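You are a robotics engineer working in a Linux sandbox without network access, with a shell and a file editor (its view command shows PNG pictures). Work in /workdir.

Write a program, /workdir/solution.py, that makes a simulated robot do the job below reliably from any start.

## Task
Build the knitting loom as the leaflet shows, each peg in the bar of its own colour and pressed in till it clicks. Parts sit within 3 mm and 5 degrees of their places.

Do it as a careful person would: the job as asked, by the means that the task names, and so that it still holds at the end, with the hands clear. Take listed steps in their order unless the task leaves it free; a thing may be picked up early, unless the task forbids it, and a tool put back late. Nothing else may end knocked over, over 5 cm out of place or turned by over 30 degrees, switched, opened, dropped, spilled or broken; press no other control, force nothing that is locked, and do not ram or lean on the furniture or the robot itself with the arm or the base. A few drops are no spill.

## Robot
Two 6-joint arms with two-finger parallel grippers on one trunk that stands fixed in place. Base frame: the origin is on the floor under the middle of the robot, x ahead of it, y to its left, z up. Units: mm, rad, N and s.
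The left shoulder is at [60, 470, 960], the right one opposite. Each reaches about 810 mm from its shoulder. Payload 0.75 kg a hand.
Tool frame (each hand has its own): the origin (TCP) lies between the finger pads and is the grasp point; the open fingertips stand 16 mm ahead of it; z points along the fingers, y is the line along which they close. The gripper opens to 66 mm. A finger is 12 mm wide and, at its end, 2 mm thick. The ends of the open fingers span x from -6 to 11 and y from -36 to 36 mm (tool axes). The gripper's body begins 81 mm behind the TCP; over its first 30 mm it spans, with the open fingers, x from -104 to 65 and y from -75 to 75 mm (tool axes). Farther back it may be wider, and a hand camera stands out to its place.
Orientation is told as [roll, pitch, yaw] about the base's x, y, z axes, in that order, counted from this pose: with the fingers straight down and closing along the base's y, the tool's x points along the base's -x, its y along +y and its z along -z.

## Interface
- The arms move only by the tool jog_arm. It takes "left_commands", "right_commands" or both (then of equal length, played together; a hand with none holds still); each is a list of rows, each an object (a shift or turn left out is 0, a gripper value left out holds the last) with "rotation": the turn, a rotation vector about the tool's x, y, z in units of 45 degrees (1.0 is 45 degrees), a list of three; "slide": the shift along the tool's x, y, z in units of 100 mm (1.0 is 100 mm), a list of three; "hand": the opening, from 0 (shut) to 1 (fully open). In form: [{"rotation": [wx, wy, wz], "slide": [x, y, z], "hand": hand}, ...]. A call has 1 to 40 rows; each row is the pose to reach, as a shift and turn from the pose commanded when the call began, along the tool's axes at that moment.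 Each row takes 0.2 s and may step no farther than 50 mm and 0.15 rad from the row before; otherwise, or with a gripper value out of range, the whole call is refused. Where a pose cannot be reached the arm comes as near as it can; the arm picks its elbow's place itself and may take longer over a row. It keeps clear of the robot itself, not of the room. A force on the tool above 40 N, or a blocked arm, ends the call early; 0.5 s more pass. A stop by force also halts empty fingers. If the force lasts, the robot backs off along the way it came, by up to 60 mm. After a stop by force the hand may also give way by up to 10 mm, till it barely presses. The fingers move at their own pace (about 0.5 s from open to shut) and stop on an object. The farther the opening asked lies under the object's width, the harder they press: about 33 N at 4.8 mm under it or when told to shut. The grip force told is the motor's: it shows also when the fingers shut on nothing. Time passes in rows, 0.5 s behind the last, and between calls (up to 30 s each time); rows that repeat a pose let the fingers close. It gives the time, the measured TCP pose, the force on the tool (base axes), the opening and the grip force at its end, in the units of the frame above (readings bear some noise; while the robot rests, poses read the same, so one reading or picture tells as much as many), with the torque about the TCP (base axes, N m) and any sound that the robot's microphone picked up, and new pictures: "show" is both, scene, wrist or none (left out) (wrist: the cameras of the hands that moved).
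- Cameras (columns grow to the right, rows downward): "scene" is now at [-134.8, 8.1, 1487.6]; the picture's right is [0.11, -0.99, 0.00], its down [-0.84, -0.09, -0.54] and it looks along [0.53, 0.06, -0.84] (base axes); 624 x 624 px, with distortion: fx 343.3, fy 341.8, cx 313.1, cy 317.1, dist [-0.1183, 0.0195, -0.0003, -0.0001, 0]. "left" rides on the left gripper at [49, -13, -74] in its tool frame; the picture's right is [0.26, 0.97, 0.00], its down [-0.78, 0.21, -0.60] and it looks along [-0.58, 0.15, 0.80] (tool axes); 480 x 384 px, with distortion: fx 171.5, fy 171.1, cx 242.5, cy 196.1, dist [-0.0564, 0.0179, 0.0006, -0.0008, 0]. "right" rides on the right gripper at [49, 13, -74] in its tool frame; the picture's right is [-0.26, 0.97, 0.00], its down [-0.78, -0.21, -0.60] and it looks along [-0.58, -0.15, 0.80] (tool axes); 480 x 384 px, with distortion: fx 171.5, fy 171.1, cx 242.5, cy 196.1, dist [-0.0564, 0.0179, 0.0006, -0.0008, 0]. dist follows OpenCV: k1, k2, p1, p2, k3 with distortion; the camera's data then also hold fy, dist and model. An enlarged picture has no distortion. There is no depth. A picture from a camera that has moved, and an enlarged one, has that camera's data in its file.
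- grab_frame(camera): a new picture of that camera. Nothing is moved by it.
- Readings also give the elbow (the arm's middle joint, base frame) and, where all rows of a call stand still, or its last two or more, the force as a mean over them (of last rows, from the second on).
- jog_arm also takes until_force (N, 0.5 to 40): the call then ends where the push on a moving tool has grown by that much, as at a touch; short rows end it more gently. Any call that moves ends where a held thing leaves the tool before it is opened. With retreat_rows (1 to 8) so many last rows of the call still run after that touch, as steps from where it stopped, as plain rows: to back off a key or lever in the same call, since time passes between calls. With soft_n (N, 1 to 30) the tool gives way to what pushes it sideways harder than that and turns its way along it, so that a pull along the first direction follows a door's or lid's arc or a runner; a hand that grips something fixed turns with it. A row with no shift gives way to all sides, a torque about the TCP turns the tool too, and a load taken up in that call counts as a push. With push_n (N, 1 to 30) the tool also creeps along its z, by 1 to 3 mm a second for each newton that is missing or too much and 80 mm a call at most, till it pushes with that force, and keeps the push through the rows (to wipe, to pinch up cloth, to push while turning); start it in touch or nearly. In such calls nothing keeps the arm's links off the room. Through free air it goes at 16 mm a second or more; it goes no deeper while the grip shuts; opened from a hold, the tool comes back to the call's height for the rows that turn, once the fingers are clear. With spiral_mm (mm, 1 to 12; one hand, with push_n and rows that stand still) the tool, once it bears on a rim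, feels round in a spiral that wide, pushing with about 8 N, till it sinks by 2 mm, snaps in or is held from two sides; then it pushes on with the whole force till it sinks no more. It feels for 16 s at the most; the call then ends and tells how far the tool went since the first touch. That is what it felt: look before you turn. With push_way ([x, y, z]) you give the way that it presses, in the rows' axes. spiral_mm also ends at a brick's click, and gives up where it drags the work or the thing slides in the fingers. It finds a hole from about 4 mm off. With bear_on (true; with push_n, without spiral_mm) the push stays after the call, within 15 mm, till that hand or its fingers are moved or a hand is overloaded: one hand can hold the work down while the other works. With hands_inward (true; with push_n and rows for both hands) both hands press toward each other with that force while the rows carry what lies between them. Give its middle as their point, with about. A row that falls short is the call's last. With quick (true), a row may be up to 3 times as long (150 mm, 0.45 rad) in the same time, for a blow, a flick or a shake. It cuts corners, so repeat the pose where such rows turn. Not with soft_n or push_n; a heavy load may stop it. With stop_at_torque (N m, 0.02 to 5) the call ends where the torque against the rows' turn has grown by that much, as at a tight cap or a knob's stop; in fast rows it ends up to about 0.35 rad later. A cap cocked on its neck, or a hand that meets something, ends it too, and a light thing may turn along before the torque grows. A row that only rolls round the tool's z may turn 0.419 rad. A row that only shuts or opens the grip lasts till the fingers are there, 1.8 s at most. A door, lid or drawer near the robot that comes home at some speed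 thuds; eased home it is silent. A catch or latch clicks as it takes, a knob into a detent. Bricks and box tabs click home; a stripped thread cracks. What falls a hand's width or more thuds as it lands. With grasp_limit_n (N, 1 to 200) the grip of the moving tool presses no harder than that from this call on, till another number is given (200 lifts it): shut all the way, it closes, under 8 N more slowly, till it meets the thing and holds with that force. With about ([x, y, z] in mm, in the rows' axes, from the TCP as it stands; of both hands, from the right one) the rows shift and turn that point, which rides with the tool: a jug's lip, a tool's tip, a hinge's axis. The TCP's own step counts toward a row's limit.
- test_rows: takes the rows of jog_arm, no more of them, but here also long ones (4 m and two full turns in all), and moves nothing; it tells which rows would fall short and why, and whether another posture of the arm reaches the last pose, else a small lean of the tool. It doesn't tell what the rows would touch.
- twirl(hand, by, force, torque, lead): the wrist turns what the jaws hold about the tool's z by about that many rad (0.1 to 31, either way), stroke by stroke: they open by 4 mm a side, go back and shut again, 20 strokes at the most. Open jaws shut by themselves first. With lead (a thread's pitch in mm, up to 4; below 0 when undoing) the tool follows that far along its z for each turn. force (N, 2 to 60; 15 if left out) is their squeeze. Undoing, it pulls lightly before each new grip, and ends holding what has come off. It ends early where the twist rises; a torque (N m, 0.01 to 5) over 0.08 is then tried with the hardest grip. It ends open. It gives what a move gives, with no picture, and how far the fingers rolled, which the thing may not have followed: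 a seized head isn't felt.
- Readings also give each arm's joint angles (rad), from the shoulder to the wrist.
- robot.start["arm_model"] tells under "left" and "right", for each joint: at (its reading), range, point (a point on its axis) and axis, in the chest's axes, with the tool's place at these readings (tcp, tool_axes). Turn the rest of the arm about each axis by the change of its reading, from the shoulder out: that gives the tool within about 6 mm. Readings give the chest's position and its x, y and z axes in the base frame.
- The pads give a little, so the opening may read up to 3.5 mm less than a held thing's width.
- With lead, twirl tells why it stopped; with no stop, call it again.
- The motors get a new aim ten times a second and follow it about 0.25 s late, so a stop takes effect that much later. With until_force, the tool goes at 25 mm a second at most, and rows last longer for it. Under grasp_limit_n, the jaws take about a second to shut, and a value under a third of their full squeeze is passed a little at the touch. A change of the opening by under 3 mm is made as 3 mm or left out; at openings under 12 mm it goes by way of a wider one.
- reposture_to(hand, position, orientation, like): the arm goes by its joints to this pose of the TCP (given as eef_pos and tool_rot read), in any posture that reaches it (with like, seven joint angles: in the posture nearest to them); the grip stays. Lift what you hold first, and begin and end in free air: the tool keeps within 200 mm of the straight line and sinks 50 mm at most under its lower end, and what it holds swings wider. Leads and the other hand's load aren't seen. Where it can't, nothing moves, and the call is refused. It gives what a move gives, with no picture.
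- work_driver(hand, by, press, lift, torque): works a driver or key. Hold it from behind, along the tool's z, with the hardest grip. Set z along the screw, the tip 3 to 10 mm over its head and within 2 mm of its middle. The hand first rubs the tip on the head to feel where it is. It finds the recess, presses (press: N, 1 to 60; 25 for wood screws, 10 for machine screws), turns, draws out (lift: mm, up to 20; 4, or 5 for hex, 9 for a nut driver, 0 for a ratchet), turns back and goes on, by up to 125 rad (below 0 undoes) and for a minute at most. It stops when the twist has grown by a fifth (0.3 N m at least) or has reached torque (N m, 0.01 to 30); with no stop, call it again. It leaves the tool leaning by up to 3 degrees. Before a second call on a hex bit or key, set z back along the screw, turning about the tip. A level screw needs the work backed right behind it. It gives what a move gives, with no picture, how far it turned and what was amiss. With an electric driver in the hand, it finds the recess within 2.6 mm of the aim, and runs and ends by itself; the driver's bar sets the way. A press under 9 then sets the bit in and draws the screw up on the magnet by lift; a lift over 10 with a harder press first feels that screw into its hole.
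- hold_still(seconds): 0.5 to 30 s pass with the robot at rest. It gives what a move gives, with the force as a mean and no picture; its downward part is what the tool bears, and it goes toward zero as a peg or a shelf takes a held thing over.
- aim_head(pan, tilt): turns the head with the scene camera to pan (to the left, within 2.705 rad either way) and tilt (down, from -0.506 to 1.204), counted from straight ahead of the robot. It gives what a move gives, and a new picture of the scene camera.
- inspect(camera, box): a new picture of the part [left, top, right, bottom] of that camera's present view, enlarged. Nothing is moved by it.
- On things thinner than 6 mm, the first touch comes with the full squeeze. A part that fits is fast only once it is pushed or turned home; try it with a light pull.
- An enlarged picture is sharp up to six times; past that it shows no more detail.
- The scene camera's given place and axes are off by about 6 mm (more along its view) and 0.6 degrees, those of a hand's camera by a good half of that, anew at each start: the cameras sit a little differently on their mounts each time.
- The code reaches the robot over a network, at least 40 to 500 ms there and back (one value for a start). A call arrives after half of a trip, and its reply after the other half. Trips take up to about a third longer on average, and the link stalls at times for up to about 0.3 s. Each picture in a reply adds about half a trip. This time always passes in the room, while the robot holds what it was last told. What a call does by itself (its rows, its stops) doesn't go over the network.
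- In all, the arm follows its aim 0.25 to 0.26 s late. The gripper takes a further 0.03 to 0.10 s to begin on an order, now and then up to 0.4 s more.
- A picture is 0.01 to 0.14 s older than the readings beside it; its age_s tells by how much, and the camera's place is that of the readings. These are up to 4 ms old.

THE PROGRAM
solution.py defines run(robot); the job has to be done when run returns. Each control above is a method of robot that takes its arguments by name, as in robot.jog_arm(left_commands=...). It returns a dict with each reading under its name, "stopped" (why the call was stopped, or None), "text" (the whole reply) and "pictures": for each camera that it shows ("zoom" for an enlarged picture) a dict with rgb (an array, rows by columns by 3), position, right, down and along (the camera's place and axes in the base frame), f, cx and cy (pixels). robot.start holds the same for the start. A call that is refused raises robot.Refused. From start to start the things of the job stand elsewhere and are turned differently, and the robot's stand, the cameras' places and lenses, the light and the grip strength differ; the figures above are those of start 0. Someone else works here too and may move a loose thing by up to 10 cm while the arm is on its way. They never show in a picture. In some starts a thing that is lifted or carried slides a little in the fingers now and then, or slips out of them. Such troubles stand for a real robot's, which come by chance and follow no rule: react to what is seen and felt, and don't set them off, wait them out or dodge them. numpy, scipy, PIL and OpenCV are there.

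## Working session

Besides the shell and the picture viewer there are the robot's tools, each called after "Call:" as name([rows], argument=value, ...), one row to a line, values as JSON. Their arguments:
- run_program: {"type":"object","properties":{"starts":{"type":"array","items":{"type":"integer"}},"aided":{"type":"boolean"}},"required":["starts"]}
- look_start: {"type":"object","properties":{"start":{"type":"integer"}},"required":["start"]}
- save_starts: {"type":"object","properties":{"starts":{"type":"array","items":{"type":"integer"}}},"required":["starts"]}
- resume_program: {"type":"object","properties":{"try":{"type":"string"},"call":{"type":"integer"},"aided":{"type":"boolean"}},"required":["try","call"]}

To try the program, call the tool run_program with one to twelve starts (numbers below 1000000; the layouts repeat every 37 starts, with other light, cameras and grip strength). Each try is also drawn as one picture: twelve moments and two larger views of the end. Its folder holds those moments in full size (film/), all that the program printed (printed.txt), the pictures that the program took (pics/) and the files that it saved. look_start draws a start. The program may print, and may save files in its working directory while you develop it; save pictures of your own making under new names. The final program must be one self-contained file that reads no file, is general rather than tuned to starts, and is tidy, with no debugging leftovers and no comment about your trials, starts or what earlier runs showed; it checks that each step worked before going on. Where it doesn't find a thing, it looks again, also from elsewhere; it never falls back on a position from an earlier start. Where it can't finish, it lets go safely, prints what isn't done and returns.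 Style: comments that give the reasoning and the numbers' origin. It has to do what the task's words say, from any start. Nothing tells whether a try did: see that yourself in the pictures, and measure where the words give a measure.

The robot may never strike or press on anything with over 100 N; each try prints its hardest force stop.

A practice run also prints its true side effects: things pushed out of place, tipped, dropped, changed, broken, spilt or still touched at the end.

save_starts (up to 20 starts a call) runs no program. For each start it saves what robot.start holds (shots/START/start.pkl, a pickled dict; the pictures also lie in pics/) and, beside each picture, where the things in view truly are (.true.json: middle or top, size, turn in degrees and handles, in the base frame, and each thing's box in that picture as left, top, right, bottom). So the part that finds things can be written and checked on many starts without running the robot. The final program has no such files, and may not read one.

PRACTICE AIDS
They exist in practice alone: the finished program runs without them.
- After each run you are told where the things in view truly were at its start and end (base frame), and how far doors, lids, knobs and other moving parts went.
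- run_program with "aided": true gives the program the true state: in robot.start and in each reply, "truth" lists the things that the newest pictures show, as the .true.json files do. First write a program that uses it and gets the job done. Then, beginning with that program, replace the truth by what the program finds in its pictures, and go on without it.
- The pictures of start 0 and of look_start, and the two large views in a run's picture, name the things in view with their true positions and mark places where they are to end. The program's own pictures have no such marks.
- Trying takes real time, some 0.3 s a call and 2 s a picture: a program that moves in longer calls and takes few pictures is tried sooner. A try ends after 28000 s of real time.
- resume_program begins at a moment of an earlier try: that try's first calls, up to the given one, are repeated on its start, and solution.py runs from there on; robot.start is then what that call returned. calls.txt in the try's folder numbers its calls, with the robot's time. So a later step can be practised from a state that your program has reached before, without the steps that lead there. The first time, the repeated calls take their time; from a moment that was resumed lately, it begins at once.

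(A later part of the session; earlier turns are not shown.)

```bash
cd /workdir && cat src/a_geom.py src/b_shapes.py
```

```text
"""Builds the knitting loom: four notched bars joined to a square, then twelve pegs.

The arms are soft and their readings are off by millimetres and degrees, so nothing is
done blind: the outlines of the known shapes are fitted to the hand camera's pictures,
which gives the held part and its goal in one frame, and the hand is corrected until
they agree. Lengths are in mm, angles in rad, poses are 4 x 4 matrices.
"""
from copy import copy
from itertools import product

import cv2
import numpy as np

# ---------------------------------------------------------------- geometry

TABLE = 740.0                       # height of the table top
UP = np.array([0.0, 0.0, 1.0])
FINGERS_DOWN = np.diag([-1.0, 1.0, -1.0])   # the tool's axes at roll = pitch = yaw = 0


def turn(vector):
    """Rotation matrix of a rotation vector."""
    return cv2.Rodrigues(np.asarray(vector, float))[0]


def turn_vector(R):
    """Rotation vector of a rotation matrix (exact for the smallest turns too)."""
    sine = np.array([R[2, 1] - R[1, 2], R[0, 2] - R[2, 0], R[1, 0] - R[0, 1]]) / 2
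    size, cosine = np.linalg.norm(sine), (np.trace(R[:3, :3]) - 1) / 2
    if cosine < -0.9:
        return cv2.Rodrigues(np.ascontiguousarray(R[:3, :3]))[0].ravel()
    return sine * np.arctan2(size, cosine) / max(size, 1e-12)


def pose(R=np.eye(3), p=(0, 0, 0)):
    T = np.eye(4)
    T[:3, :3], T[:3, 3] = R, p
    return T


def shift(*p):
    return pose(p=np.ravel(p))


def flat(x, y, yaw):
    """Pose of a thing that lies on the table."""
    return pose(turn(UP * yaw), (x, y, TABLE))


def inverse(T):
    return np.linalg.inv(T)


def apply(T, points):
    return np.asarray(points, float) @ T[:3, :3].T + T[:3, 3]


def nudged(T, change):
    """T shifted by change[:3] and turned about its own origin by change[3:] (base axes)."""
    return pose(turn(change[3:]) @ T[:3, :3], T[:3, 3] + change[:3])


def difference(A, B):
    """The change that nudges B onto A."""
    return np.r_[A[:3, 3] - B[:3, 3], turn_vector(A[:3, :3] @ B[:3, :3].T)]


def unit(v):
    return v / np.maximum(np.linalg.norm(v, axis=-1, keepdims=True), 1e-12)


def dot(a, b):
    return (a * b).sum(-1)


def heading(v):
    return np.arctan2(v[1], v[0])


def wrap(angle, period=2 * np.pi):
    return (angle + period / 2) % period - period / 2


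def from_axes(axes, position):
    """Pose from three axes that were rounded, squared up again."""
    u, _, vt = np.linalg.svd(np.array(axes, float).T)
    return pose(u @ vt, position)


def tool_turn(yaw, tilt):
    """Fingers pointing down, then swung out towards yaw by tilt; the camera hangs low."""
    return turn(UP * yaw) @ turn([0, -tilt, 0]) @ FINGERS_DOWN


# ---------------------------------------------------------------- shapes
# Sizes were measured in enlarged hand-camera pictures. Each shape tells which lines of
# sight it blocks, and lists points of its outline as seen from an eye: rows of
# [point, tangent, outward direction, is the rim of a hole].

TEAL, PINK, YELLOW, PURPLE, WOOD, DARK, UNKNOWN = range(1, 8)
NAMES = {TEAL: "teal", PINK: "pink", YELLOW: "yellow", PURPLE: "purple"}
BAR_LENGTH, BAR_WIDTH, BAR_HEIGHT = 132.0, 20.0, 18.0
HOLES = (-45.0, -15.0, 15.0, 45.0)  # along a bar; the outer two lie in the notches
SPAN = 90.0                         # between the notches, and so between parallel bars
RACK_LENGTH, RACK_WIDTH, RACK_HEIGHT = 214.0, 68.0, 20.0
PIN, PEG_LENGTH = 14.0, 47.4        # a peg's origin is the tip of its pin
SLOTS = [shift(36.0 * (i - 2.5), y, RACK_HEIGHT - PIN) for y in (19.0, -19.0) for i in range(6)]
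PAD = np.array([3.0, 0.0, 9.0])     # the middle of the fingertips' pads, in the tool's frame


def passes_through(normals, limits, eye, points):
    """Which lines from the eye to the points cross the solid normals @ p <= limits."""
    rate, room = (points - eye) @ normals.T, limits - normals @ eye
    at = room / np.where(abs(rate) < 1e-9, 1e-9, rate)
    enter = np.where(rate <= -1e-9, at, 0).max(1)
    leave = np.where(rate > -1e-9, at, 1).min(1)
    return np.maximum(enter, 0) < np.minimum(leave, 1)


def signed_distance(beyond):
    """From how far a point lies beyond a solid's faces in each direction; below 0 inside."""
    return np.linalg.norm(np.maximum(beyond, 0), axis=-1) + np.minimum(beyond.max(-1), 0)


class Prism:
    """A side profile (x, z), drawn out across y, with holes from above."""

    def __init__(self, colour, profile, width, blocks, holes=(), spacing=1.5):
        self.colour, half = colour, width / 2
        self.blocks = [(np.array([x0, -half, z0]), np.array([x1, half, z1]))
                       for x0, x1, z0, z1 in blocks]
        corners = np.array([(x, 0, z) for x, z in profile], float)
        following = np.roll(corners, -1, 0)
        self.centre = (corners.min(0) + corners.max(0)) / 2
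        self.radius = np.hypot(np.linalg.norm(corners - self.centre, axis=1).max(), half)
        across = np.array([0.0, 1.0, 0.0])
        normals = np.cross(across, unit(following - corners))
        normals *= np.sign(np.cross(following, corners)[:, 1].sum())    # point them outward
        creases = []                # start, end and the normals of the two faces
        for i, (a, b) in enumerate(zip(corners, following)):
            creases += [(a + s * half * across, b + s * half * across, normals[i], s * across)
                        for s in (-1, 1)]
            if dot(normals[i - 1], b - a) < 0:
                creases.append((a - half * across, a + half * across, normals[i - 1], normals[i]))
        rows = []
        for a, b, first, second in creases:
            count = int(max(1, np.linalg.norm(b - a) // spacing))
            rows += [np.r_[a + (b - a) * (j + 0.5) / count, unit(b - a), first, second]
                     for j in range(count)]
        self.creases = np.array(rows)
        ring = [np.array([np.cos(a), np.sin(a), 0]) for a in np.arange(20) * np.pi / 10]
        self.rims = np.array([np.r_[hole + 4.15 * u, np.cross(UP, u), -u, 1]
                              for hole in holes for u in ring]).reshape(-1, 10)

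    def blocks_sight(self, eye, points):
        faces = np.r_[np.eye(3), -np.eye(3)]
        return np.any([passes_through(faces, np.r_[high, -low] - 0.15, eye, points)
                       for low, high in self.blocks], 0)

    def outline(self, eye):
        point, tangent, first, second = np.split(self.creases, 4, 1)
        edge = (dot(eye - point, first) > 0) != (dot(eye - point, second) > 0)
        return np.r_[np.c_[point, tangent, first + second, 0 * point[:, 0]][edge], self.rims]

    def distance(self, points):
        return np.min([signed_distance(np.maximum(low - points, points - high))
                       for low, high in self.blocks], 0)


def bar_shape(colour):
    """Teal and pink lie with their notches up, yellow and purple with them down."""
    end, top, floor, half, chamfer = BAR_LENGTH / 2, BAR_HEIGHT, BAR_HEIGHT / 2, 10.5, 1.0
    profile = [(-end, 0), (end, 0), (end, top)]
    for x in (SPAN / 2, -SPAN / 2):
        profile += [(x + half + chamfer, top), (x + half, top - chamfer), (x + half, floor),
                    (x - half, floor), (x - half, top - chamfer), (x - half - chamfer, top)]
    profile.append((-end, top))
    inner, outer = SPAN / 2 - half - chamfer / 2, SPAN / 2 + half + chamfer / 2
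    blocks = [(-end, end, 0, floor), (-end, -outer, 0, top), (-inner, inner, 0, top),
              (outer, end, 0, top)]
    holes = [np.array([x, 0, top]) for x in HOLES]
    if colour in (YELLOW, PURPLE):
        profile = [(x, top - z) for x, z in profile]
        blocks = [(x0, x1, top - z1, top - z0) for x0, x1, z0, z1 in blocks]
    else:
        holes[0][2] = holes[3][2] = floor
    return Prism(colour, profile, BAR_WIDTH, blocks, holes)


def rack_shape():
    end, top = RACK_LENGTH / 2, RACK_HEIGHT
    return Prism(WOOD, [(-end, 0), (end, 0), (end, top), (-end, top)], RACK_WIDTH,
                 [(-end, end, 0, top)], [apply(slot, PIN * UP) for slot in SLOTS], 3.0)


class PegShape:
    """Pin, collar, shaft and head, as (height, radius) turned about z."""
    PROFILE = np.array([(0, 2.4), (1.6, 3.7), (PIN, 3.7), (PIN, 5.9), (16.6, 5.9), (17.5, 4.9),
                        (40, 4.9), (42.2, 6.5), (45, 6.5), (PEG_LENGTH, 4.1)])
    colour, centre, radius = UNKNOWN, UP * PEG_LENGTH / 2, PEG_LENGTH / 2 + 1

    def __init__(self):
        cones = np.c_[self.PROFILE[:-1], self.PROFILE[1:]]
        self.cones = cones[cones[:, 2] > cones[:, 0]]

    def blocks_sight(self, eye, points):
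        z0, r0, z1, r1 = self.cones.T
        ray, slope = points - eye, (r1 - r0) / (z1 - z0)
        rise = np.where(abs(ray[:, 2:]) < 1e-9, 1e-9, ray[:, 2:])
        ends = (z0 + 0.02 - eye[2]) / rise, (z1 - 0.02 - eye[2]) / rise
        low, high = np.maximum(np.minimum(*ends), 0), np.minimum(np.maximum(*ends), 1)
        # Along a ray, distance from the axis squared less radius squared is a parabola.
        start, growth = r0 - 0.1 + slope * (eye[2] - z0), slope * rise
        a = dot(ray[:, :2], ray[:, :2])[:, None] - growth ** 2
        b = (ray[:, :2] @ eye[:2])[:, None] - start * growth
        c = eye[:2] @ eye[:2] - start ** 2
        vertex = np.clip(-b / np.where(abs(a) < 1e-9, 1e-9, a), low, high)
        least = np.min([a * t * t + 2 * b * t + c for t in (low, high, vertex)], 0)
        return ((low < high) & (least < 0)).any(1)

    def outline(self, eye):
        angles = np.arange(36) * np.pi / 18
        out = np.c_[np.cos(angles), np.sin(angles), 0 * angles]
        steps = unit(np.diff(np.r_[[(0, 0)], self.PROFILE, [(PEG_LENGTH, 0)]], axis=0))
        normals = out * steps[:, :1, None] - UP * steps[:, 1:, None]
        point = out * self.PROFILE[:, 1:, None] + UP * self.PROFILE[:, :1, None]
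        edge = (dot(eye - point, normals[:-1]) > 0) != (dot(eye - point, normals[1:]) > 0)
        rows = [np.concatenate([point, np.broadcast_to(np.cross(UP, out), point.shape),
                                normals[:-1] + normals[1:]], 2)[edge]]
        for z0, r0, z1, r1 in self.cones:
            grazing = (r0 + (r1 - r0) / (z1 - z0) * (eye[2] - z0)) / max(np.hypot(*eye[:2]), 1e-6)
            if abs(grazing) < 1:
                count = int(np.ceil((z1 - z0) / 0.8))
                t = (np.arange(count)[:, None] + 0.5) / count
                for angle in heading(eye) + np.arccos(grazing) * np.array([-1, 1]):
                    u = np.array([np.cos(angle), np.sin(angle), 0])
                    line = u * (r1 - r0) + UP * (z1 - z0)
                    rows.append(np.c_[u * r0 + UP * z0 + line * t, 0 * t + unit(line), 0 * t + u])
        rows = np.vstack(rows)
        return np.c_[rows, np.zeros(len(rows))]

    def distance(self, points):
        """Signed, to a cylinder as wide as the head."""
        return signed_distance(np.stack([np.hypot(points[..., 0], points[..., 1]) - 6.5,
                                         abs(points[..., 2] - PEG_LENGTH / 2) - PEG_LENGTH / 2], -1))


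class FingerShape:
    """The two wedge-shaped fingers in the tool's frame, at a given opening."""
    colour, centre, radius = DARK, np.zeros(3), 150.0
    TIP, BACK, FRONT, THICK = 16.0, -1.8, 7.6, 3.4      # the tip's z, its x from-to, its y
    BACK_SLOPE, FRONT_SLOPE, INNER_SLOPE, OUTER_SLOPE = 0.37, 0.21, 0.11, 0.41

    def __init__(self, opening):
        self.half = opening / 2

    def section(self, s):
        """x from-to and outer y of a finger, s behind its tip."""
        return (self.BACK - self.BACK_SLOPE * s, self.FRONT + self.FRONT_SLOPE * s,
                self.half + self.THICK + self.OUTER_SLOPE * s)

    def blocks_sight(self, eye, points):
        wedge = np.array([(0, 0, 1), (0, -1, 0), (-1, 0, self.BACK_SLOPE),
                          (1, 0, self.FRONT_SLOPE), (0, 1, self.OUTER_SLOPE)])
        back, front, outer = self.section(self.TIP)
        root = np.r_[np.eye(3), -np.eye(3)]     # the bulge where a finger is mounted
        solids = ((wedge, np.array([self.TIP, -self.half, -back, front, outer]) - 0.2),
                  (root, np.array([29, self.half + 31, -43, 35, -self.half - 3, 90])))
        return np.any([passes_through(faces * (1, s, 1), limits, eye, points)
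                       for faces, limits in solids for s in (-1, 1)], 0)

    def surface(self):
        """Points on the fingers, the camera and the gripper's body, to test for room."""
        points = []
        for s in np.arange(0, 81, 4):
            back, front, outer = self.section(s)
            inner = self.half + self.INNER_SLOPE * s
            points += [(x, sign * y, self.TIP - s) for x in np.linspace(back, front, 4)
                       for y in np.linspace(inner, outer, 4) for sign in (-1, 1)]
        points += [(x, y, -81) for x in np.linspace(-104, 65, 15) for y in np.linspace(-75, 75, 13)]
        return np.array(points + [(x, y, -70) for x in (40, 50, 60) for y in range(-30, 31, 10)])

    def outline(self, eye):
        (back, front, outer), (back2, front2, outer2) = self.section(0), self.section(20)
        inner, z = self.half, self.TIP
        lines = np.array([
            [(back, inner, z), (front, inner, z), (0, -1, 1)],
            [(back, inner, z), (back2, inner + 20 * self.INNER_SLOPE, z - 20), (0, -1, 0)],
            [(front, outer, z), (front2, outer2, z - 20), (1, 0, 1)]])
        return np.array([np.r_[a + (b - a) * t, unit(b - a), out, 0]
                         for a, b, out in np.r_[lines, lines * (1, -1, 1)]
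                         for t in np.linspace(0.12, 0.88, 12)])


class Part:
    """A shape at a pose, and the part that it stands in or is joined to."""

    def __init__(self, shape, T, host=None):
        self.shape, self.colour, self.T, self.host = shape, shape and shape.colour, T, host
        self.tally = np.zeros((2, 2, 2))        # of the last fit; see support()

    @property
    def root(self):
        return self.host.root if self.host else self

    @property
    def middle(self):
        return apply(self.T, self.shape.centre)

    @property
    def name(self):
        kind = "peg" if isinstance(self.shape, PegShape) else "bar"
        return f"{NAMES[self.colour]} {kind}" if self.colour in NAMES else "rack"

    def distance(self, points):
        return self.shape.distance(apply(inverse(self.T), points))
```

```bash
cd /workdir && cat src/c_vision.py
```

```text
# ---------------------------------------------------------------- vision

# The shares of red, green and blue in each label's colour.
TINTS = np.array([(0.35, 0.35, 0.30), (0.09, 0.46, 0.45), (0.51, 0.21, 0.28), (0.55, 0.41, 0.04),
                  (0.36, 0.16, 0.48), (0.45, 0.33, 0.22), (0.33, 0.33, 0.33), (0.33, 0.33, 0.33)])


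def classify(image):
    """A colour label for each pixel; the table's greyish green stays 0."""
    hsv = cv2.cvtColor(cv2.GaussianBlur(image, (0, 0), 0.6) / 255, cv2.COLOR_RGB2HSV)
    hue, saturation, value = cv2.split(hsv)
    chroma = saturation * value
    labels = np.zeros(hue.shape, np.uint8)
    labels[(value < 0.3) & (chroma < 0.13)] = DARK
    # Later rules win. Shade, glare and the light thrown back by the rack all shift a colour.
    for label, low, high, least_saturation, least_chroma in (
            (WOOD, 15, 48, 0.25, 0.12), (WOOD, 48, 72, 0.2, 0.16), (TEAL, 135, 205, 0.3, 0.05),
            (YELLOW, 41, 70, 0.48, 0.2), (YELLOW, 33, 70, 0.68, 0.1), (PURPLE, 250, 328, 0.35, 0.045),
            (PINK, 328, 368, 0.4, 0.09), (PINK, 310, 368, 0.2, 0.22)):
        labels[((hue - low) % 360 < high - low) & (saturation > least_saturation)
               & (chroma > least_chroma)] = label
    return labels


class View:
    """One picture with its lens; T is the camera's pose, as reported until it is set."""

    def __init__(self, picture, gain=1.0):
        self.image = (picture["rgb"] * gain).astype(np.float32)
        self.labels = classify(self.image)
        self.size = np.array(self.labels.shape[::-1])
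        self.focal = np.array([picture["f"], picture.get("fy", picture["f"])])
        self.middle = np.array([picture["cx"], picture["cy"]])
        self.distortion = picture.get("dist", np.zeros(5))
        self.T = from_axes([picture["right"], picture["down"], picture["along"]],
                           picture["position"])

    def project(self, points):
        """Pixels of points in the base frame; what is behind the camera lands outside."""
        local = apply(inverse(self.T), points)
        x, y = (local[..., i] / np.maximum(local[..., 2], 1e-3) for i in (0, 1))
        k1, k2, p1, p2 = self.distortion[:4]
        r2 = np.minimum(x * x + y * y, 4.0)
        k = 1 + k1 * r2 + k2 * r2 * r2
        bent = np.stack([x * k + 2 * p1 * x * y + p2 * (r2 + 2 * x * x),
                         y * k + 2 * p2 * x * y + p1 * (r2 + 2 * y * y)], -1)
        return np.where(local[..., 2:] > 20, bent * self.focal + self.middle, -1e3)

    def labels_at(self, pixels):
        """Outside the picture counts as DARK: hidden, like what is behind the robot."""
        return cv2.remap(self.labels, np.clip(pixels, -1e3, 1e4).astype(np.float32), None,
                         cv2.INTER_NEAREST, borderValue=DARK)


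def white_balance(view):
    """Gains that give the table one standard colour, whatever the light and the camera."""
    pixels = view.project(np.array([[(x, y, TABLE) for x in range(290, 680, 15)
                                     for y in range(-90, 220, 15)]]))
    column, row = pixels[view.labels_at(pixels) != DARK].round().astype(int).T
    if len(row) < 50:
        return np.ones(3)
    return np.array([160, 160, 140]) / np.median(view.image[row, column], 0)


def hidden_by(part, eye, points):
    centre, rays = apply(part.T, part.shape.centre) - eye, unit(points - eye)
    near = centre @ centre - (rays @ centre) ** 2 < part.shape.radius ** 2
    hidden = np.zeros(len(points), bool)
    if near.any():
        back = inverse(part.T)
        hidden[near] = part.shape.blocks_sight(apply(back, eye), apply(back, points[near]))
    return hidden


def find_edges(view, parts, screens, reach):
    """Seeks each visible point of the parts' outlines up to reach pixels across the outline.

    Gives the part's index, the point in its frame, the pixel found, the normal in the
    picture and whether an edge was found. Screens only hide things."""
    eye, rows = view.T[:3, 3], []
    for i, part in enumerate(parts):
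        edge = part.shape.outline(apply(inverse(part.T), eye))
        R = part.T[:3, :3]
        rows.append(np.c_[edge[:, :3], apply(part.T, edge[:, :3]), edge[:, 3:6] @ R.T,
                          edge[:, 6:9] @ R.T, edge[:, 9], np.full((len(edge), 2), (i, part.colour))])
    rows = np.vstack(rows)
    pixel = view.project(rows[:, 3:6])
    rows = rows[((pixel > 3) & (pixel < view.size - 4)).all(1) & ((rows[:, 12] == 0) | (reach <= 4))]
    local, point, tangent, out = np.split(rows[:, :12], 4, 1)
    rim, index, colour = rows[:, 12] > 0, *rows[:, 13:].T.astype(int)
    side = unit(np.cross(point - eye, tangent))
    side *= np.sign(dot(side, out))[:, None]
    # Against a thing of the same colour just behind it, an outline shows faintly or not at all.
    beside = point + side * np.linalg.norm(point - eye, axis=1)[:, None] * 1.5 / view.focal[0]
    keep, faint = np.ones(len(rows), bool), np.zeros(len(rows), bool)
    for other in list(parts) + list(screens):
        keep[keep] = ~hidden_by(other, eye, point[keep])
        alike = keep & ~rim & (colour == other.colour)
        faint[alike] |= hidden_by(other, eye, eye + 3 * (beside[alike] - eye))
    keep &= ~faint | (reach <= 4) & np.array([isinstance(part.shape, PegShape) for part in parts])[index]
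    local, point, tangent, side, rim, faint, index, colour = (
        a[keep] for a in (local, point, tangent, side, rim, faint, index, colour))
    pixel = view.project(point)
    if not keep.any():
        return index, local, pixel, pixel, rim
    normal = unit(view.project(point + 0.1 * tangent) - pixel)[:, ::-1] * (1, -1)
    normal *= np.sign(dot(normal, view.project(point + 0.1 * side) - pixel))[:, None]

    # Half-pixel samples across the outline, with 5 pixels to spare at both ends.
    offsets = np.arange(-reach - 5, reach + 5.1, 0.5)
    grid = (pixel[:, None] + offsets[:, None] * normal[:, None]).astype(np.float32)
    along = np.float32(normal[:, None, ::-1] * (1, -1))
    shades = np.mean([cv2.remap(view.image, grid + step * along, None, cv2.INTER_CUBIC,
                                borderMode=cv2.BORDER_REPLICATE) for step in (-1, 0, 1)], 0)
    labels, offsets = view.labels_at(grid), offsets[10:-10]
    change = shades[:, 11:-9] - shades[:, 9:-11]
    light = change.mean(2)
    # Shadows change the light and not the hue, so hue weighs more; a hole is only darker.
    strength = np.sqrt(((change - light[..., None]) ** 2).sum(2) + 0.3 * light ** 2)
    strength[rim], strength[faint] = 1.7 * np.maximum(-light[rim], 0), 1.7 * abs(light[faint])
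    own = labels == colour[:, None]
    # A part's glow tints the table beside it, and the rack's glow turns a peg's side grey;
    # still the inner side of a true edge is the nearer to the part's colour.
    away = np.linalg.norm((shades + 10) / (shades + 10).sum(2, keepdims=True) - TINTS[colour, None], axis=2)
    nearer = away[:, 6:-14] < away[:, 14:-6] - 0.04
    inside = own[:, 7:-13] | own[:, 4:-16] | own[:, :-20]
    inside |= (reach <= 4) & nearer & np.isin(labels[:, 6:-14], (0, DARK))
    outside = (rim | faint)[:, None] | ~own[:, 14:-6] | nearer
    peak = np.zeros_like(inside)
    peak[:, 1:-1] = (strength[:, 1:-1] >= strength[:, :-2]) & (strength[:, 1:-1] > strength[:, 2:])
    score = (inside & outside & peak & (strength > 10)) * strength / (1 + (1.5 * offsets / reach) ** 2)
    row, best = np.arange(len(score)), np.clip(score.argmax(1), 1, len(offsets) - 2)
    before, at, after = (strength[row, best + k] for k in (-1, 0, 1))
    offset = offsets[best] + 0.25 * (before - after) / np.minimum(before - 2 * at + after, -1e-6)
    found = score[row, best] > 0
    offset *= found
    # Deep shade and the robot's black parts tell nothing; and where a finger begins just
    # beyond the edge, it may be the finger's own.
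    keep = found | (colour == DARK) | ~faint & (shades[:, shades.shape[1] // 2 - 2].max(1) > 70)
    stride = 0.1 / dot(normal, view.project(point + 0.1 * side) - pixel)
    for screen in screens:
        keep &= ~hidden_by(screen, eye, point + side * (stride * (offset + 2))[:, None])
    return tuple(a[keep] for a in (index, local, pixel + offset[:, None] * normal, normal, found))


class Freedom:
    """Lets parts move together in a fit: along and about the axes of a frame that rides
    with the first of them, each with the spread that is to be expected (0: not at all)."""

    def __init__(self, members, spread, frame=None):
        self.members, self.spread, self.moved = members, np.array(spread, float), np.zeros(6)
        self.anchor = np.eye(4) if frame is None else inverse(members[0].T) @ frame

    def slopes(self, points, gradients):
        frame = self.members[0].T @ self.anchor
        R, arms = frame[:3, :3], points - frame[:3, 3]
        return np.c_[gradients @ R, np.cross(arms, gradients) @ R] * self.spread

    def move(self, step):
        self.moved += step
        frame, step = self.members[0].T @ self.anchor, step * self.spread
        change = frame @ pose(turn(step[3:]), step[:3]) @ inverse(frame)
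        for member in self.members:
            member.T = change @ member.T


def fit(view, parts, freedoms, reaches, screens=()):
    """Moves the parts till their outlines lie on the picture's edges, from coarse to fine."""
    for reach in reaches:
        index, local, pixel, normal, found = find_edges(view, parts, screens, reach)
        member = [np.array([part in freedom.members for part in parts])[index, None]
                  for freedom in freedoms]
        for softening in (2.0, 1.4, 1.0, None):
            T = np.array([part.T for part in parts])[index]
            points = np.einsum("nij,nj->ni", T[:, :3, :3], local) + T[:, :3, 3]
            shown = view.project(points)
            miss = dot(shown - pixel, normal)
            if softening is None:
                break
            gradients = np.stack([dot(view.project(points + 0.01 * axis) - shown, normal) * 100
                                  for axis in np.eye(3)], 1)
            J = np.hstack([f.slopes(points, gradients) * m for f, m in zip(freedoms, member)])
            # Far misses are other edges and count little. Neighbouring points err alike,
            # so each is trusted a third as much as its scatter alone would say.
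            scatter = max(0.25, reach / 6) * softening
            weight = found / (1 + (miss / scatter) ** 2) / (3 * scatter) ** 2
            step = -np.linalg.solve(J.T @ (J * weight[:, None]) + np.eye(J.shape[1]),
                                    J.T @ (weight * miss) + np.concatenate([f.moved for f in freedoms]))
            for freedom, piece in zip(freedoms, step.reshape(-1, 6)):
                freedom.move(piece)
    # A point fits within 1 pixel or 0.35 mm. The tally sums the normals' outer products,
    # of the points that should show and of those that fit.
    fits = found & (abs(miss) < np.maximum(1.0, 0.35 * np.linalg.norm(gradients, axis=1)))
    for i, part in enumerate(parts):
        part.tally = np.array([normal[rows].T @ normal[rows] for rows in (index == i, (index == i) & fits)])


def seen(*parts):
    """How many points of these parts' outlines should have shown in the last fit."""
    return sum(part.tally[0].trace() for part in parts)


def support(*parts):
    """The share of those points that fit. A bar that has slid lengthwise still fits along
    its sides, so the share is taken in the direction of the picture where it is worst."""
    shown, good = sum(part.tally for part in parts)
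    return np.linalg.eigvals(np.linalg.solve(shown + np.eye(2), good + 0.5 * np.eye(2))).real.min()


def shows(*parts):
    """In its place a part has 0.5 to 1, by blur and shade; out of it, 0.2 or less."""
    return seen(*parts) >= 20 and support(*parts) > 0.4


def rectangle(length, width, T=np.eye(4)):
    def beyond(u, v):
        local = apply(inverse(T), np.dstack([u, v, 0 * u]))
        return np.maximum(abs(local[..., 0]) - length / 2, abs(local[..., 1]) - width / 2)
    return beyond


def discs(centres, radius):
    return lambda u, v: np.min([np.hypot(u - x, v - y) for x, y in centres], 0) - radius


def search(view, layers, size, centre, radius, yaw=0.0):
    """Likeliest poses, within a quarter turn of yaw, of a thing on the table.

    Each layer is (colours, height, distance from a figure, gap): laid onto the plane at that
    height, the picture should show the colours in the figure and others from gap beyond
    it, which allows for side faces and camera error. What is hidden counts nothing."""
    cell = 2.0

    def grid(half):
        steps = np.arange(-(half // cell), half // cell + 1) * cell
        return np.meshgrid(steps, steps)

    (x, y), (u, v) = grid(radius + size / 2), grid(size / 2 + 25)
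    yaws = yaw + np.arange(-30, 30) * np.pi / 60
    scores = np.zeros((len(yaws),) + x.shape, np.float32)
    for colours, height, figure, gap in layers:
        labels = view.labels_at(view.project(np.dstack([x + centre[0], y + centre[1], 0 * x + height])))
        own = np.isin(labels, colours).astype(np.float32)
        other = (labels != DARK) - own
        for score, a in zip(scores, yaws):
            beyond = figure(u * np.cos(a) + v * np.sin(a), v * np.cos(a) - u * np.sin(a))
            core, ring = beyond < 0, (beyond > gap) & (beyond < gap + 12)
            core, ring = core / core.sum(), ring / ring.sum()
            score += (cv2.filter2D(own, -1, core - ring, borderType=cv2.BORDER_CONSTANT)
                      - 0.5 * cv2.filter2D(other, -1, core, borderType=cv2.BORDER_CONSTANT))
    best, way = scores.max(0), scores.argmax(0)
    best[np.hypot(x, y) > radius] = 0
    poses = []
    while len(poses) < 3 and best.max() > 0.15:
        at = np.unravel_index(best.argmax(), best.shape)
        poses.append(flat(x[at] + centre[0], y[at] + centre[1], yaws[way[at]]))
        best[np.hypot(x - x[at], y - y[at]) < 30] = 0
    return poses
```

```bash
cd /workdir && cat src/d_hand.py src/e_bench.py
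```

```text
# ---------------------------------------------------------------- one arm

FULL_OPENING = 66.0
JOINTS = [0, 1, 3, 4, 5, 6]         # the arm is told as seven joints; the third is fixed
STIFFNESS = np.array([60.0, 260.0, 380.0, 11.0, 180.0, 10.0])    # N m / rad, from pressing
WRIST = (0.0, 0.0, -200.0)          # the wrist's middle in the tool's frame
UPPER_ARM, FOREARM = 306.0, 300.0
STRETCH = 592.0                     # shoulder to wrist, at the most; the elbow is straight at 606


class Trouble(Exception):
    """A step did not go as it should."""


class Arm:
    """The arm's kinematics, from the model that the robot gives."""

    def __init__(self, start, side):
        model = start["arm_model"][side]
        chest = from_axes(start["chest axes"], start["chest position"])
        self.zero = np.array(model["at"])[JOINTS]
        self.points = apply(chest, np.array(model["point"])[JOINTS])
        self.axes = unit(np.array(model["axis"])[JOINTS]) @ chest[:3, :3].T
        self.tool = chest @ from_axes(model["tool_axes"], model["tcp"])
        self.shoulder = self.points[1]

    def forward(self, angles):
        """The tool's pose and its Jacobian."""
        T, points, axes = np.eye(4), [], []
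        for point, axis, angle in zip(self.points, self.axes, angles - self.zero):
            points.append(apply(T, point))
            axes.append(T[:3, :3] @ axis)
            R = turn(axis * angle)
            T = T @ pose(R, point - R @ point)
        T = T @ self.tool
        return T, np.c_[np.cross(axes, T[:3, 3] - points), axes].T

    def solve(self, T, angles):
        """Joint angles for a pose, near the given ones."""
        scale = np.repeat([1.0, 200.0], 3)
        for _ in range(40):
            reached, J = self.forward(angles)
            miss, J = difference(T, reached) * scale, J * scale[:, None]
            if np.linalg.norm(miss) < 0.01:
                break
            step = np.linalg.solve(J.T @ J + 0.5 * np.eye(6), J.T @ miss)
            angles = angles + step * min(1, 0.3 / abs(step).max())
        return angles

    def strain(self, T):
        """How awkward a pose is. With the elbow or the wrist nearly straight, small errors
        swing the joints widely; the tool's roll ends half a turn from straight ahead."""
        line = apply(T, WRIST) - self.shoulder
        span, out = np.linalg.norm(line), unit(line * (1, 1, 0))
        if span > STRETCH or abs(self.roll(T)) > 2.0:
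            return np.inf
        upper = np.arcsin(line[2] / span) + np.arccos(
            (UPPER_ARM ** 2 + span ** 2 - FOREARM ** 2) / (2 * UPPER_ARM * span))
        elbow = self.shoulder + UPPER_ARM * (out * np.cos(upper) + UP * np.sin(upper))
        bend = np.arccos(T[:3, 2] @ unit(apply(T, WRIST) - elbow))
        # On the left, the upper arm reaches over the leaflet: it is 265 mm high, and with
        # its near corner 240 mm from the shoulder the arm clears it by 10 mm at 0.3 rad.
        too_low = max(0.3 - upper, 0) * (elbow[1] > 280)
        return (max(span - 515, 0) / 35) ** 2 + (max(0.45 - bend, 0) / 0.15) ** 2 + (too_low / 0.012) ** 2

    def roll(self, T):
        """The tool's heading, counted from the arm's own."""
        return wrap(heading(np.cross(T[:3, 1], UP)) - heading(T[:3, 3] - self.shoulder))

    def drawn_in(self, T):
        """The pose, shifted towards the shoulder as far as is needed to reach it."""
        line = apply(T, WRIST) - self.shoulder
        excess = np.hypot(*line[:2]) - np.sqrt(STRETCH ** 2 - line[2] ** 2)
        return shift(-max(excess, 0) * unit(line * (1, 1, 0))) @ T


class Hand:
    """Keeps three poses of the tool apart: the command, the reading and the true one."""

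    def __init__(self, robot, side):
        self.robot, self.side, self.arm = robot, side, Arm(robot.start, side)
        self.note(robot.start)
        self.command, self.order = self.reading.copy(), FULL_OPENING
        self.error = np.zeros(6)    # from the reading to the true pose, found in pictures
        self.lag = np.r_[-7 * UP, 0, 0, 0]      # from the reading to the command, after coming down
        self.wide = View(robot.start["pictures"][side])
        self.told_camera = inverse(self.reading) @ self.wide.T
        self.camera, self.gain = self.told_camera.copy(), np.ones(3)
        self.slack = 0.04           # the shoulder's lag going down less that going up
        self.calibrated, self.located = False, False    # are camera and error known?
        self.held, self.grip = None, None       # a part, and its pose in the tool's frame

    @property
    def pose(self):
        return nudged(self.reading, self.error)

    def note(self, reply):
        roll, pitch, yaw = reply[self.side + "_tool_rot"]
        self.reading = pose(turn([0, 0, yaw]) @ turn([0, pitch, 0]) @ turn([roll, 0, 0])
                            @ FINGERS_DOWN, reply[self.side + "_eef_pos"])
        self.angles = np.array(reply[self.side + "_joint angles"])[JOINTS]
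        self.force = np.array(reply[self.side + "_contact_force"])
        self.opening = reply[self.side + "_width"]

    def fingers(self):
        return Part(FingerShape(self.opening), self.pose)

    def look(self, points=None):
        """A picture of the hand's camera; with points, enlarged to just hold them."""
        if points is None:
            reply, name = self.robot.grab_frame(camera=self.side), self.side
        else:
            self.wide.T = self.pose @ self.camera
            box = box_around(self.wide, points)
            reply, name = self.robot.inspect(camera=self.side, box=box), "zoom"
        view = View(reply["pictures"][name], self.gain)
        self.reading = view.T @ inverse(self.told_camera)   # steadier than the pose told
        view.T = self.pose @ self.camera
        return view

    def find_fingers(self):
        """The camera sits some mm off its told place; the fingertips show by how much."""
        view, fingers = self.look(), self.fingers()
        fit(view, [fingers], [Freedom([fingers], [5, 5, 5, 0, 0, 0])], (16, 12, 8, 4, 3, 2))
        if support(fingers) < 0.75:
            return False
        self.camera, self.gain = inverse(fingers.T) @ view.T, self.gain * white_balance(view)
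        self.calibrated = True
        return True

    def send(self, commands, opening=None, speed=30.0, may_stop=False):
        """Plays straight lines through the commands, speed mm a row; gives what was heard."""
        self.order = self.order if opening is None else opening
        poses, last, heard = [], self.command, ""
        for command in commands:
            change = difference(command, last)
            count = int(max(np.linalg.norm(change[:3]) / speed, np.linalg.norm(change[3:]) / 0.12)) + 1
            poses += [nudged(last, change * (i + 1) / count) for i in range(count)]
            last = command
        for first in range(0, len(poses), 40):
            rows, back = [], inverse(self.command)
            for T in poses[first:first + 40]:
                rows.append({"slide": ((back @ T)[:3, 3] / 100).tolist(),
                             "rotation": (turn_vector(back @ T).round(7) / (np.pi / 4)).tolist(),
                             "hand": self.order / FULL_OPENING})
            reply = self.robot.jog_arm(**{self.side + "_commands": rows})
            self.note(reply)
            heard += str(reply.get("heard", ""))
            self.command = self.reading.copy() if reply["stopped"] else T
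            if reply["stopped"] and not may_stop:
                raise Trouble(reply["stopped"])
            if reply["stopped"]:
                break
        return heard

    def set_opening(self, opening):
        self.send([self.command] * 4, opening)

    def command_for(self, T):
        return nudged(nudged(T, -self.error), self.lag)

    def strain(self, T):
        return self.arm.strain(self.command_for(T))

    def with_joints(self, command, *change):
        """The command with the aims of its first joints changed."""
        change = np.pad(change, (0, 6 - len(change)))
        return self.arm.forward(self.arm.solve(command, self.angles) + change)[0]

    def shoulder_lag(self):
        return (self.arm.solve(self.command, self.angles) - self.arm.solve(self.reading, self.angles))[1]

    def travel(self, *poses, opening=None):
        """Through free air. The aim lies higher by the shoulder's slack, so that the hand
        never sags under these poses, and a wide turn goes by way of straight ahead."""
        commands, last = [], self.command
        for T in poses:
            command = self.command_for(T)
            reach = (command[:3, 3] - self.arm.shoulder) * (1, 1, 0)
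            command = self.arm.drawn_in(shift(self.slack * np.linalg.norm(reach) * UP) @ command)
            if abs(self.arm.roll(command) - self.arm.roll(last)) > 2.0:
                middle = (command[:3, 3] + last[:3, 3]) / 2
                commands.append(self.arm.drawn_in(
                    pose(tool_turn(heading(middle - self.arm.shoulder), 0.2), middle)))
            commands.append(command)
            last = command
        self.send(commands, opening)

    def come_down_to(self, T):
        """Friction leaves each joint trailing its aim. Backing each of the big ones off by
        more than its slack first (some 45 mm up and 8 aside) makes that lag repeat to about
        0.5 mm. The last leg slopes inward, which keeps a nearly straight elbow bending."""
        command = self.command_for(T)
        leg = 12 * UP + 4 * unit((command[:3, 3] - self.arm.shoulder) * (1, 1, 0))
        top = shift(leg) @ command
        away = apply(self.with_joints(top, 0.014, -self.slack - 0.02, -0.035), WRIST) - apply(top, WRIST)
        way = [shift(share * away) @ top for share in (1, 1, 1, 0.7, 0.45, 0.25, 0.1, 0)]
        way += [shift(share * leg) @ command for share in (0.65, 0.3, 0)]
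        if self.pose[2, 3] < T[2, 3] + 6:
            way.insert(0, shift(8 * UP) @ self.with_joints(self.command, 0, -self.slack))
        self.send(way, speed=25.0)

    def learn_lag(self, share):
        """After a picture: the pose told with it differs by 1 or 2 mm from that of a move."""
        self.lag += share * (difference(self.command, self.reading) - self.lag)

    def lower(self, distance, aside=(0, 0)):
        return self.send([shift(*aside, -distance) @ self.command], speed=3.0)

    def rise(self, height):
        """Straight up. The shoulder's slack is taken up first: while it sticks, the wrist
        alone would follow and drag the fingers several mm sideways."""
        going_down, taut = self.shoulder_lag(), self.with_joints(self.command, 0, -self.slack)
        self.send([taut] + [shift(z * UP) @ taut for z in (3, 7, 12, 18) if z < height]
                  + [self.arm.drawn_in(shift(height * UP) @ taut)], speed=20.0)
        self.slack += np.clip(going_down - self.shoulder_lag() - self.slack, -0.01, 0.01) / 2

    def press(self, command, force, point):
        """Presses straight down at point: each joint's aim is set ahead by its share of the
        load. Merely aiming lower would push outward just as hard."""
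        load = np.r_[-force * UP, np.cross(point - self.pose[:3, 3], -force * UP)]
        loaded = self.with_joints(command, *(load @ self.arm.forward(self.angles)[1] / 1000 / STIFFNESS))
        return self.send([loaded] * 3, speed=4.0, may_stop=True)


def box_around(view, points, margin=8):
    """A box of the picture's own shape around these points, enlarging six times at most."""
    pixels = np.clip(view.project(np.array(points)), 0, view.size)
    low, high = pixels.min(0) - margin, pixels.max(0) + margin
    size = view.size * np.clip(((high - low) / view.size).max(), 1 / 6, 1)
    corner = np.clip((low + high - size) / 2, 0, view.size - size)
    return np.r_[corner, corner + size].round().astype(int).tolist()


def about_pads(R):
    """A turn about the fingertips' pads, in the tool's frame."""
    return pose(R, PAD - R @ PAD)


# ---------------------------------------------------------------- what lies where

# Search reaches in pixels, and the spread of the camera's pose (mm, rad), by how much is known.
FIRST_LOOK = (26, 18, 12, 8, 4, 2), 12.0, 0.06
AFTER_TRAVEL = (20, 12, 8, 4, 2), 5.0, 0.025
CLOSE_LOOK = (12, 7, 4, 2), 1.5, 0.006
WORK_PLACE = (460, 70), 290         # middle and radius of what the two arms reach of the table


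class Head:
    """The scene camera, aimed at the work place."""
    held = None

    def __init__(self, robot):
        self.robot, self.error, self.pan = robot, np.zeros(6), None
        self.reading = shift(450, 50, TABLE)    # its errors are reckoned about this point

    @property
    def pose(self):
        return nudged(self.reading, self.error)

    def aim(self, pan):
        if pan != self.pan:
            self.wide = View(self.robot.aim_head(pan=pan, tilt=0.9)["pictures"]["scene"])
            self.gain, self.pan = white_balance(self.wide), pan

    def look(self, points):
        reply = self.robot.inspect(camera="scene", box=box_around(self.wide, points))
        view = View(reply["pictures"]["zoom"], self.gain)
        view.T = self.pose @ inverse(self.reading) @ view.T
        return view


class Bench:
    """The parts as last seen, kept up to date from every picture."""

    def __init__(self):
        self.bars, self.rack, self.pegs, self.hands = {}, None, [], []
        self.table = None
        self.doubt, self.dice = 0.0, np.random.default_rng(0)

    @property
    def parts(self):
        return [part for part in (*self.bars.values(), self.rack, *self.pegs) if part]

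    def standing(self):
        return [part for part in self.parts if all(part is not hand.held for hand in self.hands)]

    def group(self, root):
        return [root] + [part for part in self.standing() if part.root is root and part is not root]

    def shows(self, part):
        """The rack and the loom are judged together with all that belongs to them."""
        return shows(*self.group(part))

    def whim(self):
        """After a trouble, a random cost makes the next plan differ from the one that failed."""
        return self.doubt * self.dice.random()

    def match(self, eye, view, focus, look):
        """Fits the camera and the parts to a picture. Nothing is changed unless all parts in
        focus are found. A hand sees other things too coarsely to update them."""
        reaches, distance, angle = look
        world, standing, spread = Part(None, np.eye(4)), self.standing(), np.repeat([distance, angle], 3)
        by_hand = isinstance(eye, Hand)
        if by_hand:
            near = {part.root for part in standing
                    if part in focus or np.hypot(*(part.middle - eye.pose[:3, 3])[:2]) < 100}
            standing = [part for part in standing if part.root in near]
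            spread *= 1.0 if any(part in focus for part in standing) else 0.05
        freedoms = [Freedom([world] + standing, spread, shift(eye.pose[:3, 3]))]
        roots = [part for part in standing if not part.host]
        for root in roots:
            freedoms.append(Freedom(self.group(root), [2, 2, 0, 0, 0, 0.025], shift(root.middle)))
        for part in standing:
            if part in self.pegs and part.host and (part in focus or not by_hand and part.host is not self.rack):
                freedoms.append(Freedom([part], [0.4, 0.4, 1.5, 0.02, 0.02, 0]))
            elif part in self.bars.values() and len(self.group(part.root)) > 1:
                play = [0.4, 0.4, 0, 0, 0, 0.006]       # of a bar in its notches
                freedoms.append(Freedom([part] + [p for p in self.pegs if p.host is part], play))
        parts = list(standing)
        if eye.held:
            # Between the pads a part can slide and swivel, but hardly move across them.
            eye.held.T = eye.pose @ eye.grip
            parts.append(eye.held)
            give = np.array([1, 0.3, 1, 0.015, 0.04, 0.015]) * distance ** 0.5
            freedoms.append(Freedom([eye.held], give, eye.pose @ shift(PAD)))
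        before = {part: part.T for part in parts}
        fit(view, parts, freedoms, reaches, [eye.fingers()] if by_hand else [])
        back = inverse(world.T)
        found = all(self.shows(part) for part in focus)
        updated = [part.root for part in focus] if by_hand else [root for root in roots if self.shows(root)]
        for part in parts:
            part.T = back @ part.T if found and part.root in updated else before[part]
        if found:
            eye.error, view.T = difference(back @ eye.pose, eye.reading), back @ view.T
            if eye.held:
                eye.grip = inverse(eye.pose) @ eye.held.T
        return found

    def locate(self, hand):
        """At first a hand may be 25 mm and 5 degrees off its reading. Of several guesses the
        one is kept with which most of the scene fits, so that a moved thing is outvoted."""
        view, (reaches, distance, angle) = hand.look(), FIRST_LOOK
        screens, best = [hand.fingers()], (80, None)
        if hand.held:
            screens.append(Part(hand.held.shape, hand.pose @ hand.grip))
        for x, y in product((0, -16, 16), repeat=2):
            world, parts = Part(None, np.eye(4)), [copy(part) for part in self.standing()]
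            for part in [world] + parts:
                part.T = shift(x, y, 0) @ part.T
            fit(view, parts, [Freedom([world] + parts, np.repeat([distance, angle], 3),
                                      shift(hand.pose[:3, 3]))], reaches, screens)
            score = sum(seen(part) * support(part) for part in parts if shows(part))
            if score > best[0]:
                best = score, difference(inverse(world.T) @ hand.pose, hand.reading)
        if best[1] is None:
            raise Trouble("the hand's camera knows nothing that it sees")
        hand.error, hand.located = best[1], True

    def seek(self, view, root):
        """Searches the head's picture for a thing that is not where it was, and moves it there."""
        members, back = self.group(root), inverse(root.T)
        if root is self.rack:
            slots = [(back @ peg.T)[:2, 3] for peg in members[1:]]
            layers = [([WOOD, *NAMES], TABLE + RACK_HEIGHT, rectangle(RACK_LENGTH, RACK_WIDTH), 8)]
            layers += [(list(NAMES), TABLE + 48, discs(slots, 6), 4)] if slots else []
        else:
            layers = [([bar.colour], TABLE + 10, rectangle(BAR_LENGTH, BAR_WIDTH, back @ bar.T), 8)
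                      for bar in members if bar not in self.pegs]
        size = BAR_LENGTH if len(members) == 1 and root is not self.rack else 240
        offsets, best = [back @ part.T for part in members], (0.0, [part.T for part in members])
        for T in search(view, layers, size, *WORK_PLACE, heading(root.T[:3, 0])):
            for part, offset in zip(members, offsets):
                part.T = T @ offset
            fit(view, members, [Freedom(members, [8, 8, 3, 0.03, 0.03, 0.1])], (12, 8, 4, 2))
            if shows(*members) and support(*members) > best[0]:
                level = flat(*root.T[:2, 3], heading(root.T[:3, 0]))
                best = support(*members), [level @ offset for offset in offsets]
        for part, T in zip(members, best[1]):
            part.T = T
        return best[0] > 0

    def seek_held(self, hand, view, grips):
        """Tries these poses of the held part in the fingers, and keeps the one that fits."""
        part, best = hand.held, (0.0, hand.grip)
        for grip in grips:
            part.T = hand.pose @ grip
            give = Freedom([part], [4, 1, 4, 0.08, 0.15, 0.08], hand.pose @ shift(PAD))
            fit(view, [part], [give], FIRST_LOOK[0], [hand.fingers()])
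            if shows(part) and support(part) > best[0]:
                best = support(part), inverse(hand.pose) @ part.T
            if best[0] > 0.85:
                break
        hand.grip = best[1]
        part.T = hand.pose @ hand.grip

    def observe(self, hand, focus, close=None, look=AFTER_TRAVEL):
        """Finds the parts in focus, and the one in the hand, in the hand's camera: in an
        enlarged picture about the points close, after a wide one where that is needed."""
        focus = list(focus) + ([hand.held] if hand.held else [])
        if close is not None and self.match(hand, hand.look(close), focus, CLOSE_LOOK):
            return
        view = hand.look()
        if not self.match(hand, view, focus, look):
            if hand.held and not shows(hand.held):
                self.seek_held(hand, view, [about_pads(turn([0, swivel, 0])) @ hand.grip
                                            for swivel in (0, -0.25, 0.25, -0.5, 0.5)])
            if not self.match(hand, view, focus, FIRST_LOOK):
                raise Trouble("cannot make out the " + " and the ".join(
                    part.name for part in focus if not self.shows(part)))
        if close is not None:
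            self.match(hand, hand.look(close), focus, CLOSE_LOOK)

    def review(self, head, view):
        """Finds again whatever has been moved or has fallen; False if something is missing."""
        roots = [part for part in self.standing() if not part.host]
        self.match(head, view, [], AFTER_TRAVEL)
        moved = [root for root in roots if not self.shows(root)]
        return not moved or (all([self.seek(view, root) for root in moved])
                             and self.match(head, view, roots, CLOSE_LOOK))

    def discover(self, view):
        """The first finding of the bars, the rack and the colours of its pegs."""
        self.bars = {colour: Part(bar_shape(colour), flat(0, 0, 0)) for colour in NAMES}
        self.rack = Part(rack_shape(), flat(0, 0, 0))
        self.pegs = [Part(PegShape(), self.rack.T @ slot, self.rack) for slot in SLOTS]
        if not all(self.seek(view, part) for part in self.parts if not part.host):
            return False
        head = np.array([[(x, y, z) for x in (-3, 0, 3) for y in (-3, 0, 3) for z in (36, 42, 47)]])
        for peg in self.pegs:
            labels = view.labels_at(view.project(apply(peg.T, head)))
            peg.colour = max(NAMES, key=lambda colour: (labels == colour).sum())
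        return [sum(peg.colour == colour for peg in self.pegs) for colour in NAMES] == [4, 4, 2, 2]

    def map_table(self, view):
        """How far each spot of the table is from its edge, the leaflet or another toy. Bare
        table has the table's colour and no sharp edges, but for the parts and their shadows."""
        x, y = np.meshgrid(np.arange(150, 800, 4.0), np.arange(-250, 450, 4.0), indexing="ij")
        spots, smooth = np.dstack([x, y, 0 * x + TABLE]), cv2.GaussianBlur(view.image, (0, 0), 1.2)
        slope = cv2.dilate(np.hypot(*np.gradient(smooth.mean(2))), np.ones((5, 5)))
        red, green, blue, slope = cv2.split(cv2.remap(
            np.dstack([smooth, slope]), view.project(spots).astype(np.float32), None, cv2.INTER_LINEAR))
        covered = np.any([hidden_by(part, view.T[:3, 3], spots.reshape(-1, 3)) for part in self.parts], 0)
        from_parts = 4 * cv2.distanceTransform(np.uint8(~covered).reshape(x.shape), cv2.DIST_L2, 5)
        plain = (np.maximum(abs(red - green), abs(blue - 0.87 * green)) < 0.12 * green) & (green > 50)
        bare = np.uint8((plain | (from_parts < 13)) & ((slope < 5) | (from_parts < 28)))
        patches = cv2.connectedComponents(bare, connectivity=4)[1]
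        bare = np.pad(np.uint8(patches == np.bincount(patches[bare > 0]).argmax()), 1)
        _, specks, sizes, _ = cv2.connectedComponentsWithStats(1 - bare)
        bare |= sizes[specks, cv2.CC_STAT_AREA] < 25
        inside, outside = (cv2.distanceTransform(mask, cv2.DIST_L2, 5) for mask in (bare, 1 - bare))
        self.table = 4 * (inside - outside)[1:-1, 1:-1]

    def room_on_table(self, points):
        cell = np.clip((points[..., :2] - (150, -250)) // 4, 0, np.array(self.table.shape) - 1).astype(int)
        return self.table[cell[..., 0], cell[..., 1]]

    def room(self, points, ignore=()):
        """The least distance of the points from the table, the parts and the leaflet, which
        rises 1.5 mm for each mm behind the left border of the bare table."""
        height, left = points[:, 2] - TABLE, (points[:, 0] > 290) & (points[:, 1] > 100)
        behind = np.maximum(-self.room_on_table(points), 0) * left
        least = (height - 1.5 * behind - 8 * (behind > 0)).min()
        for part in self.standing():
            near = np.linalg.norm(points - part.middle, axis=1) < part.shape.radius + 10
            if part not in ignore and near.any():
                least = min(least, part.distance(points[near]).min())
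        return least

    def height_over(self, start, end, width):
        """The top of whatever stands within width of the straight way from start to end."""
        way = np.linspace(start, end, 20) * (1, 1, 0)
        tops = [part.middle[2] + part.shape.centre[2] + 2 for part in self.standing()
                if part.distance(way + UP * part.middle[2]).min() < width]
        return max(tops, default=TABLE)
```

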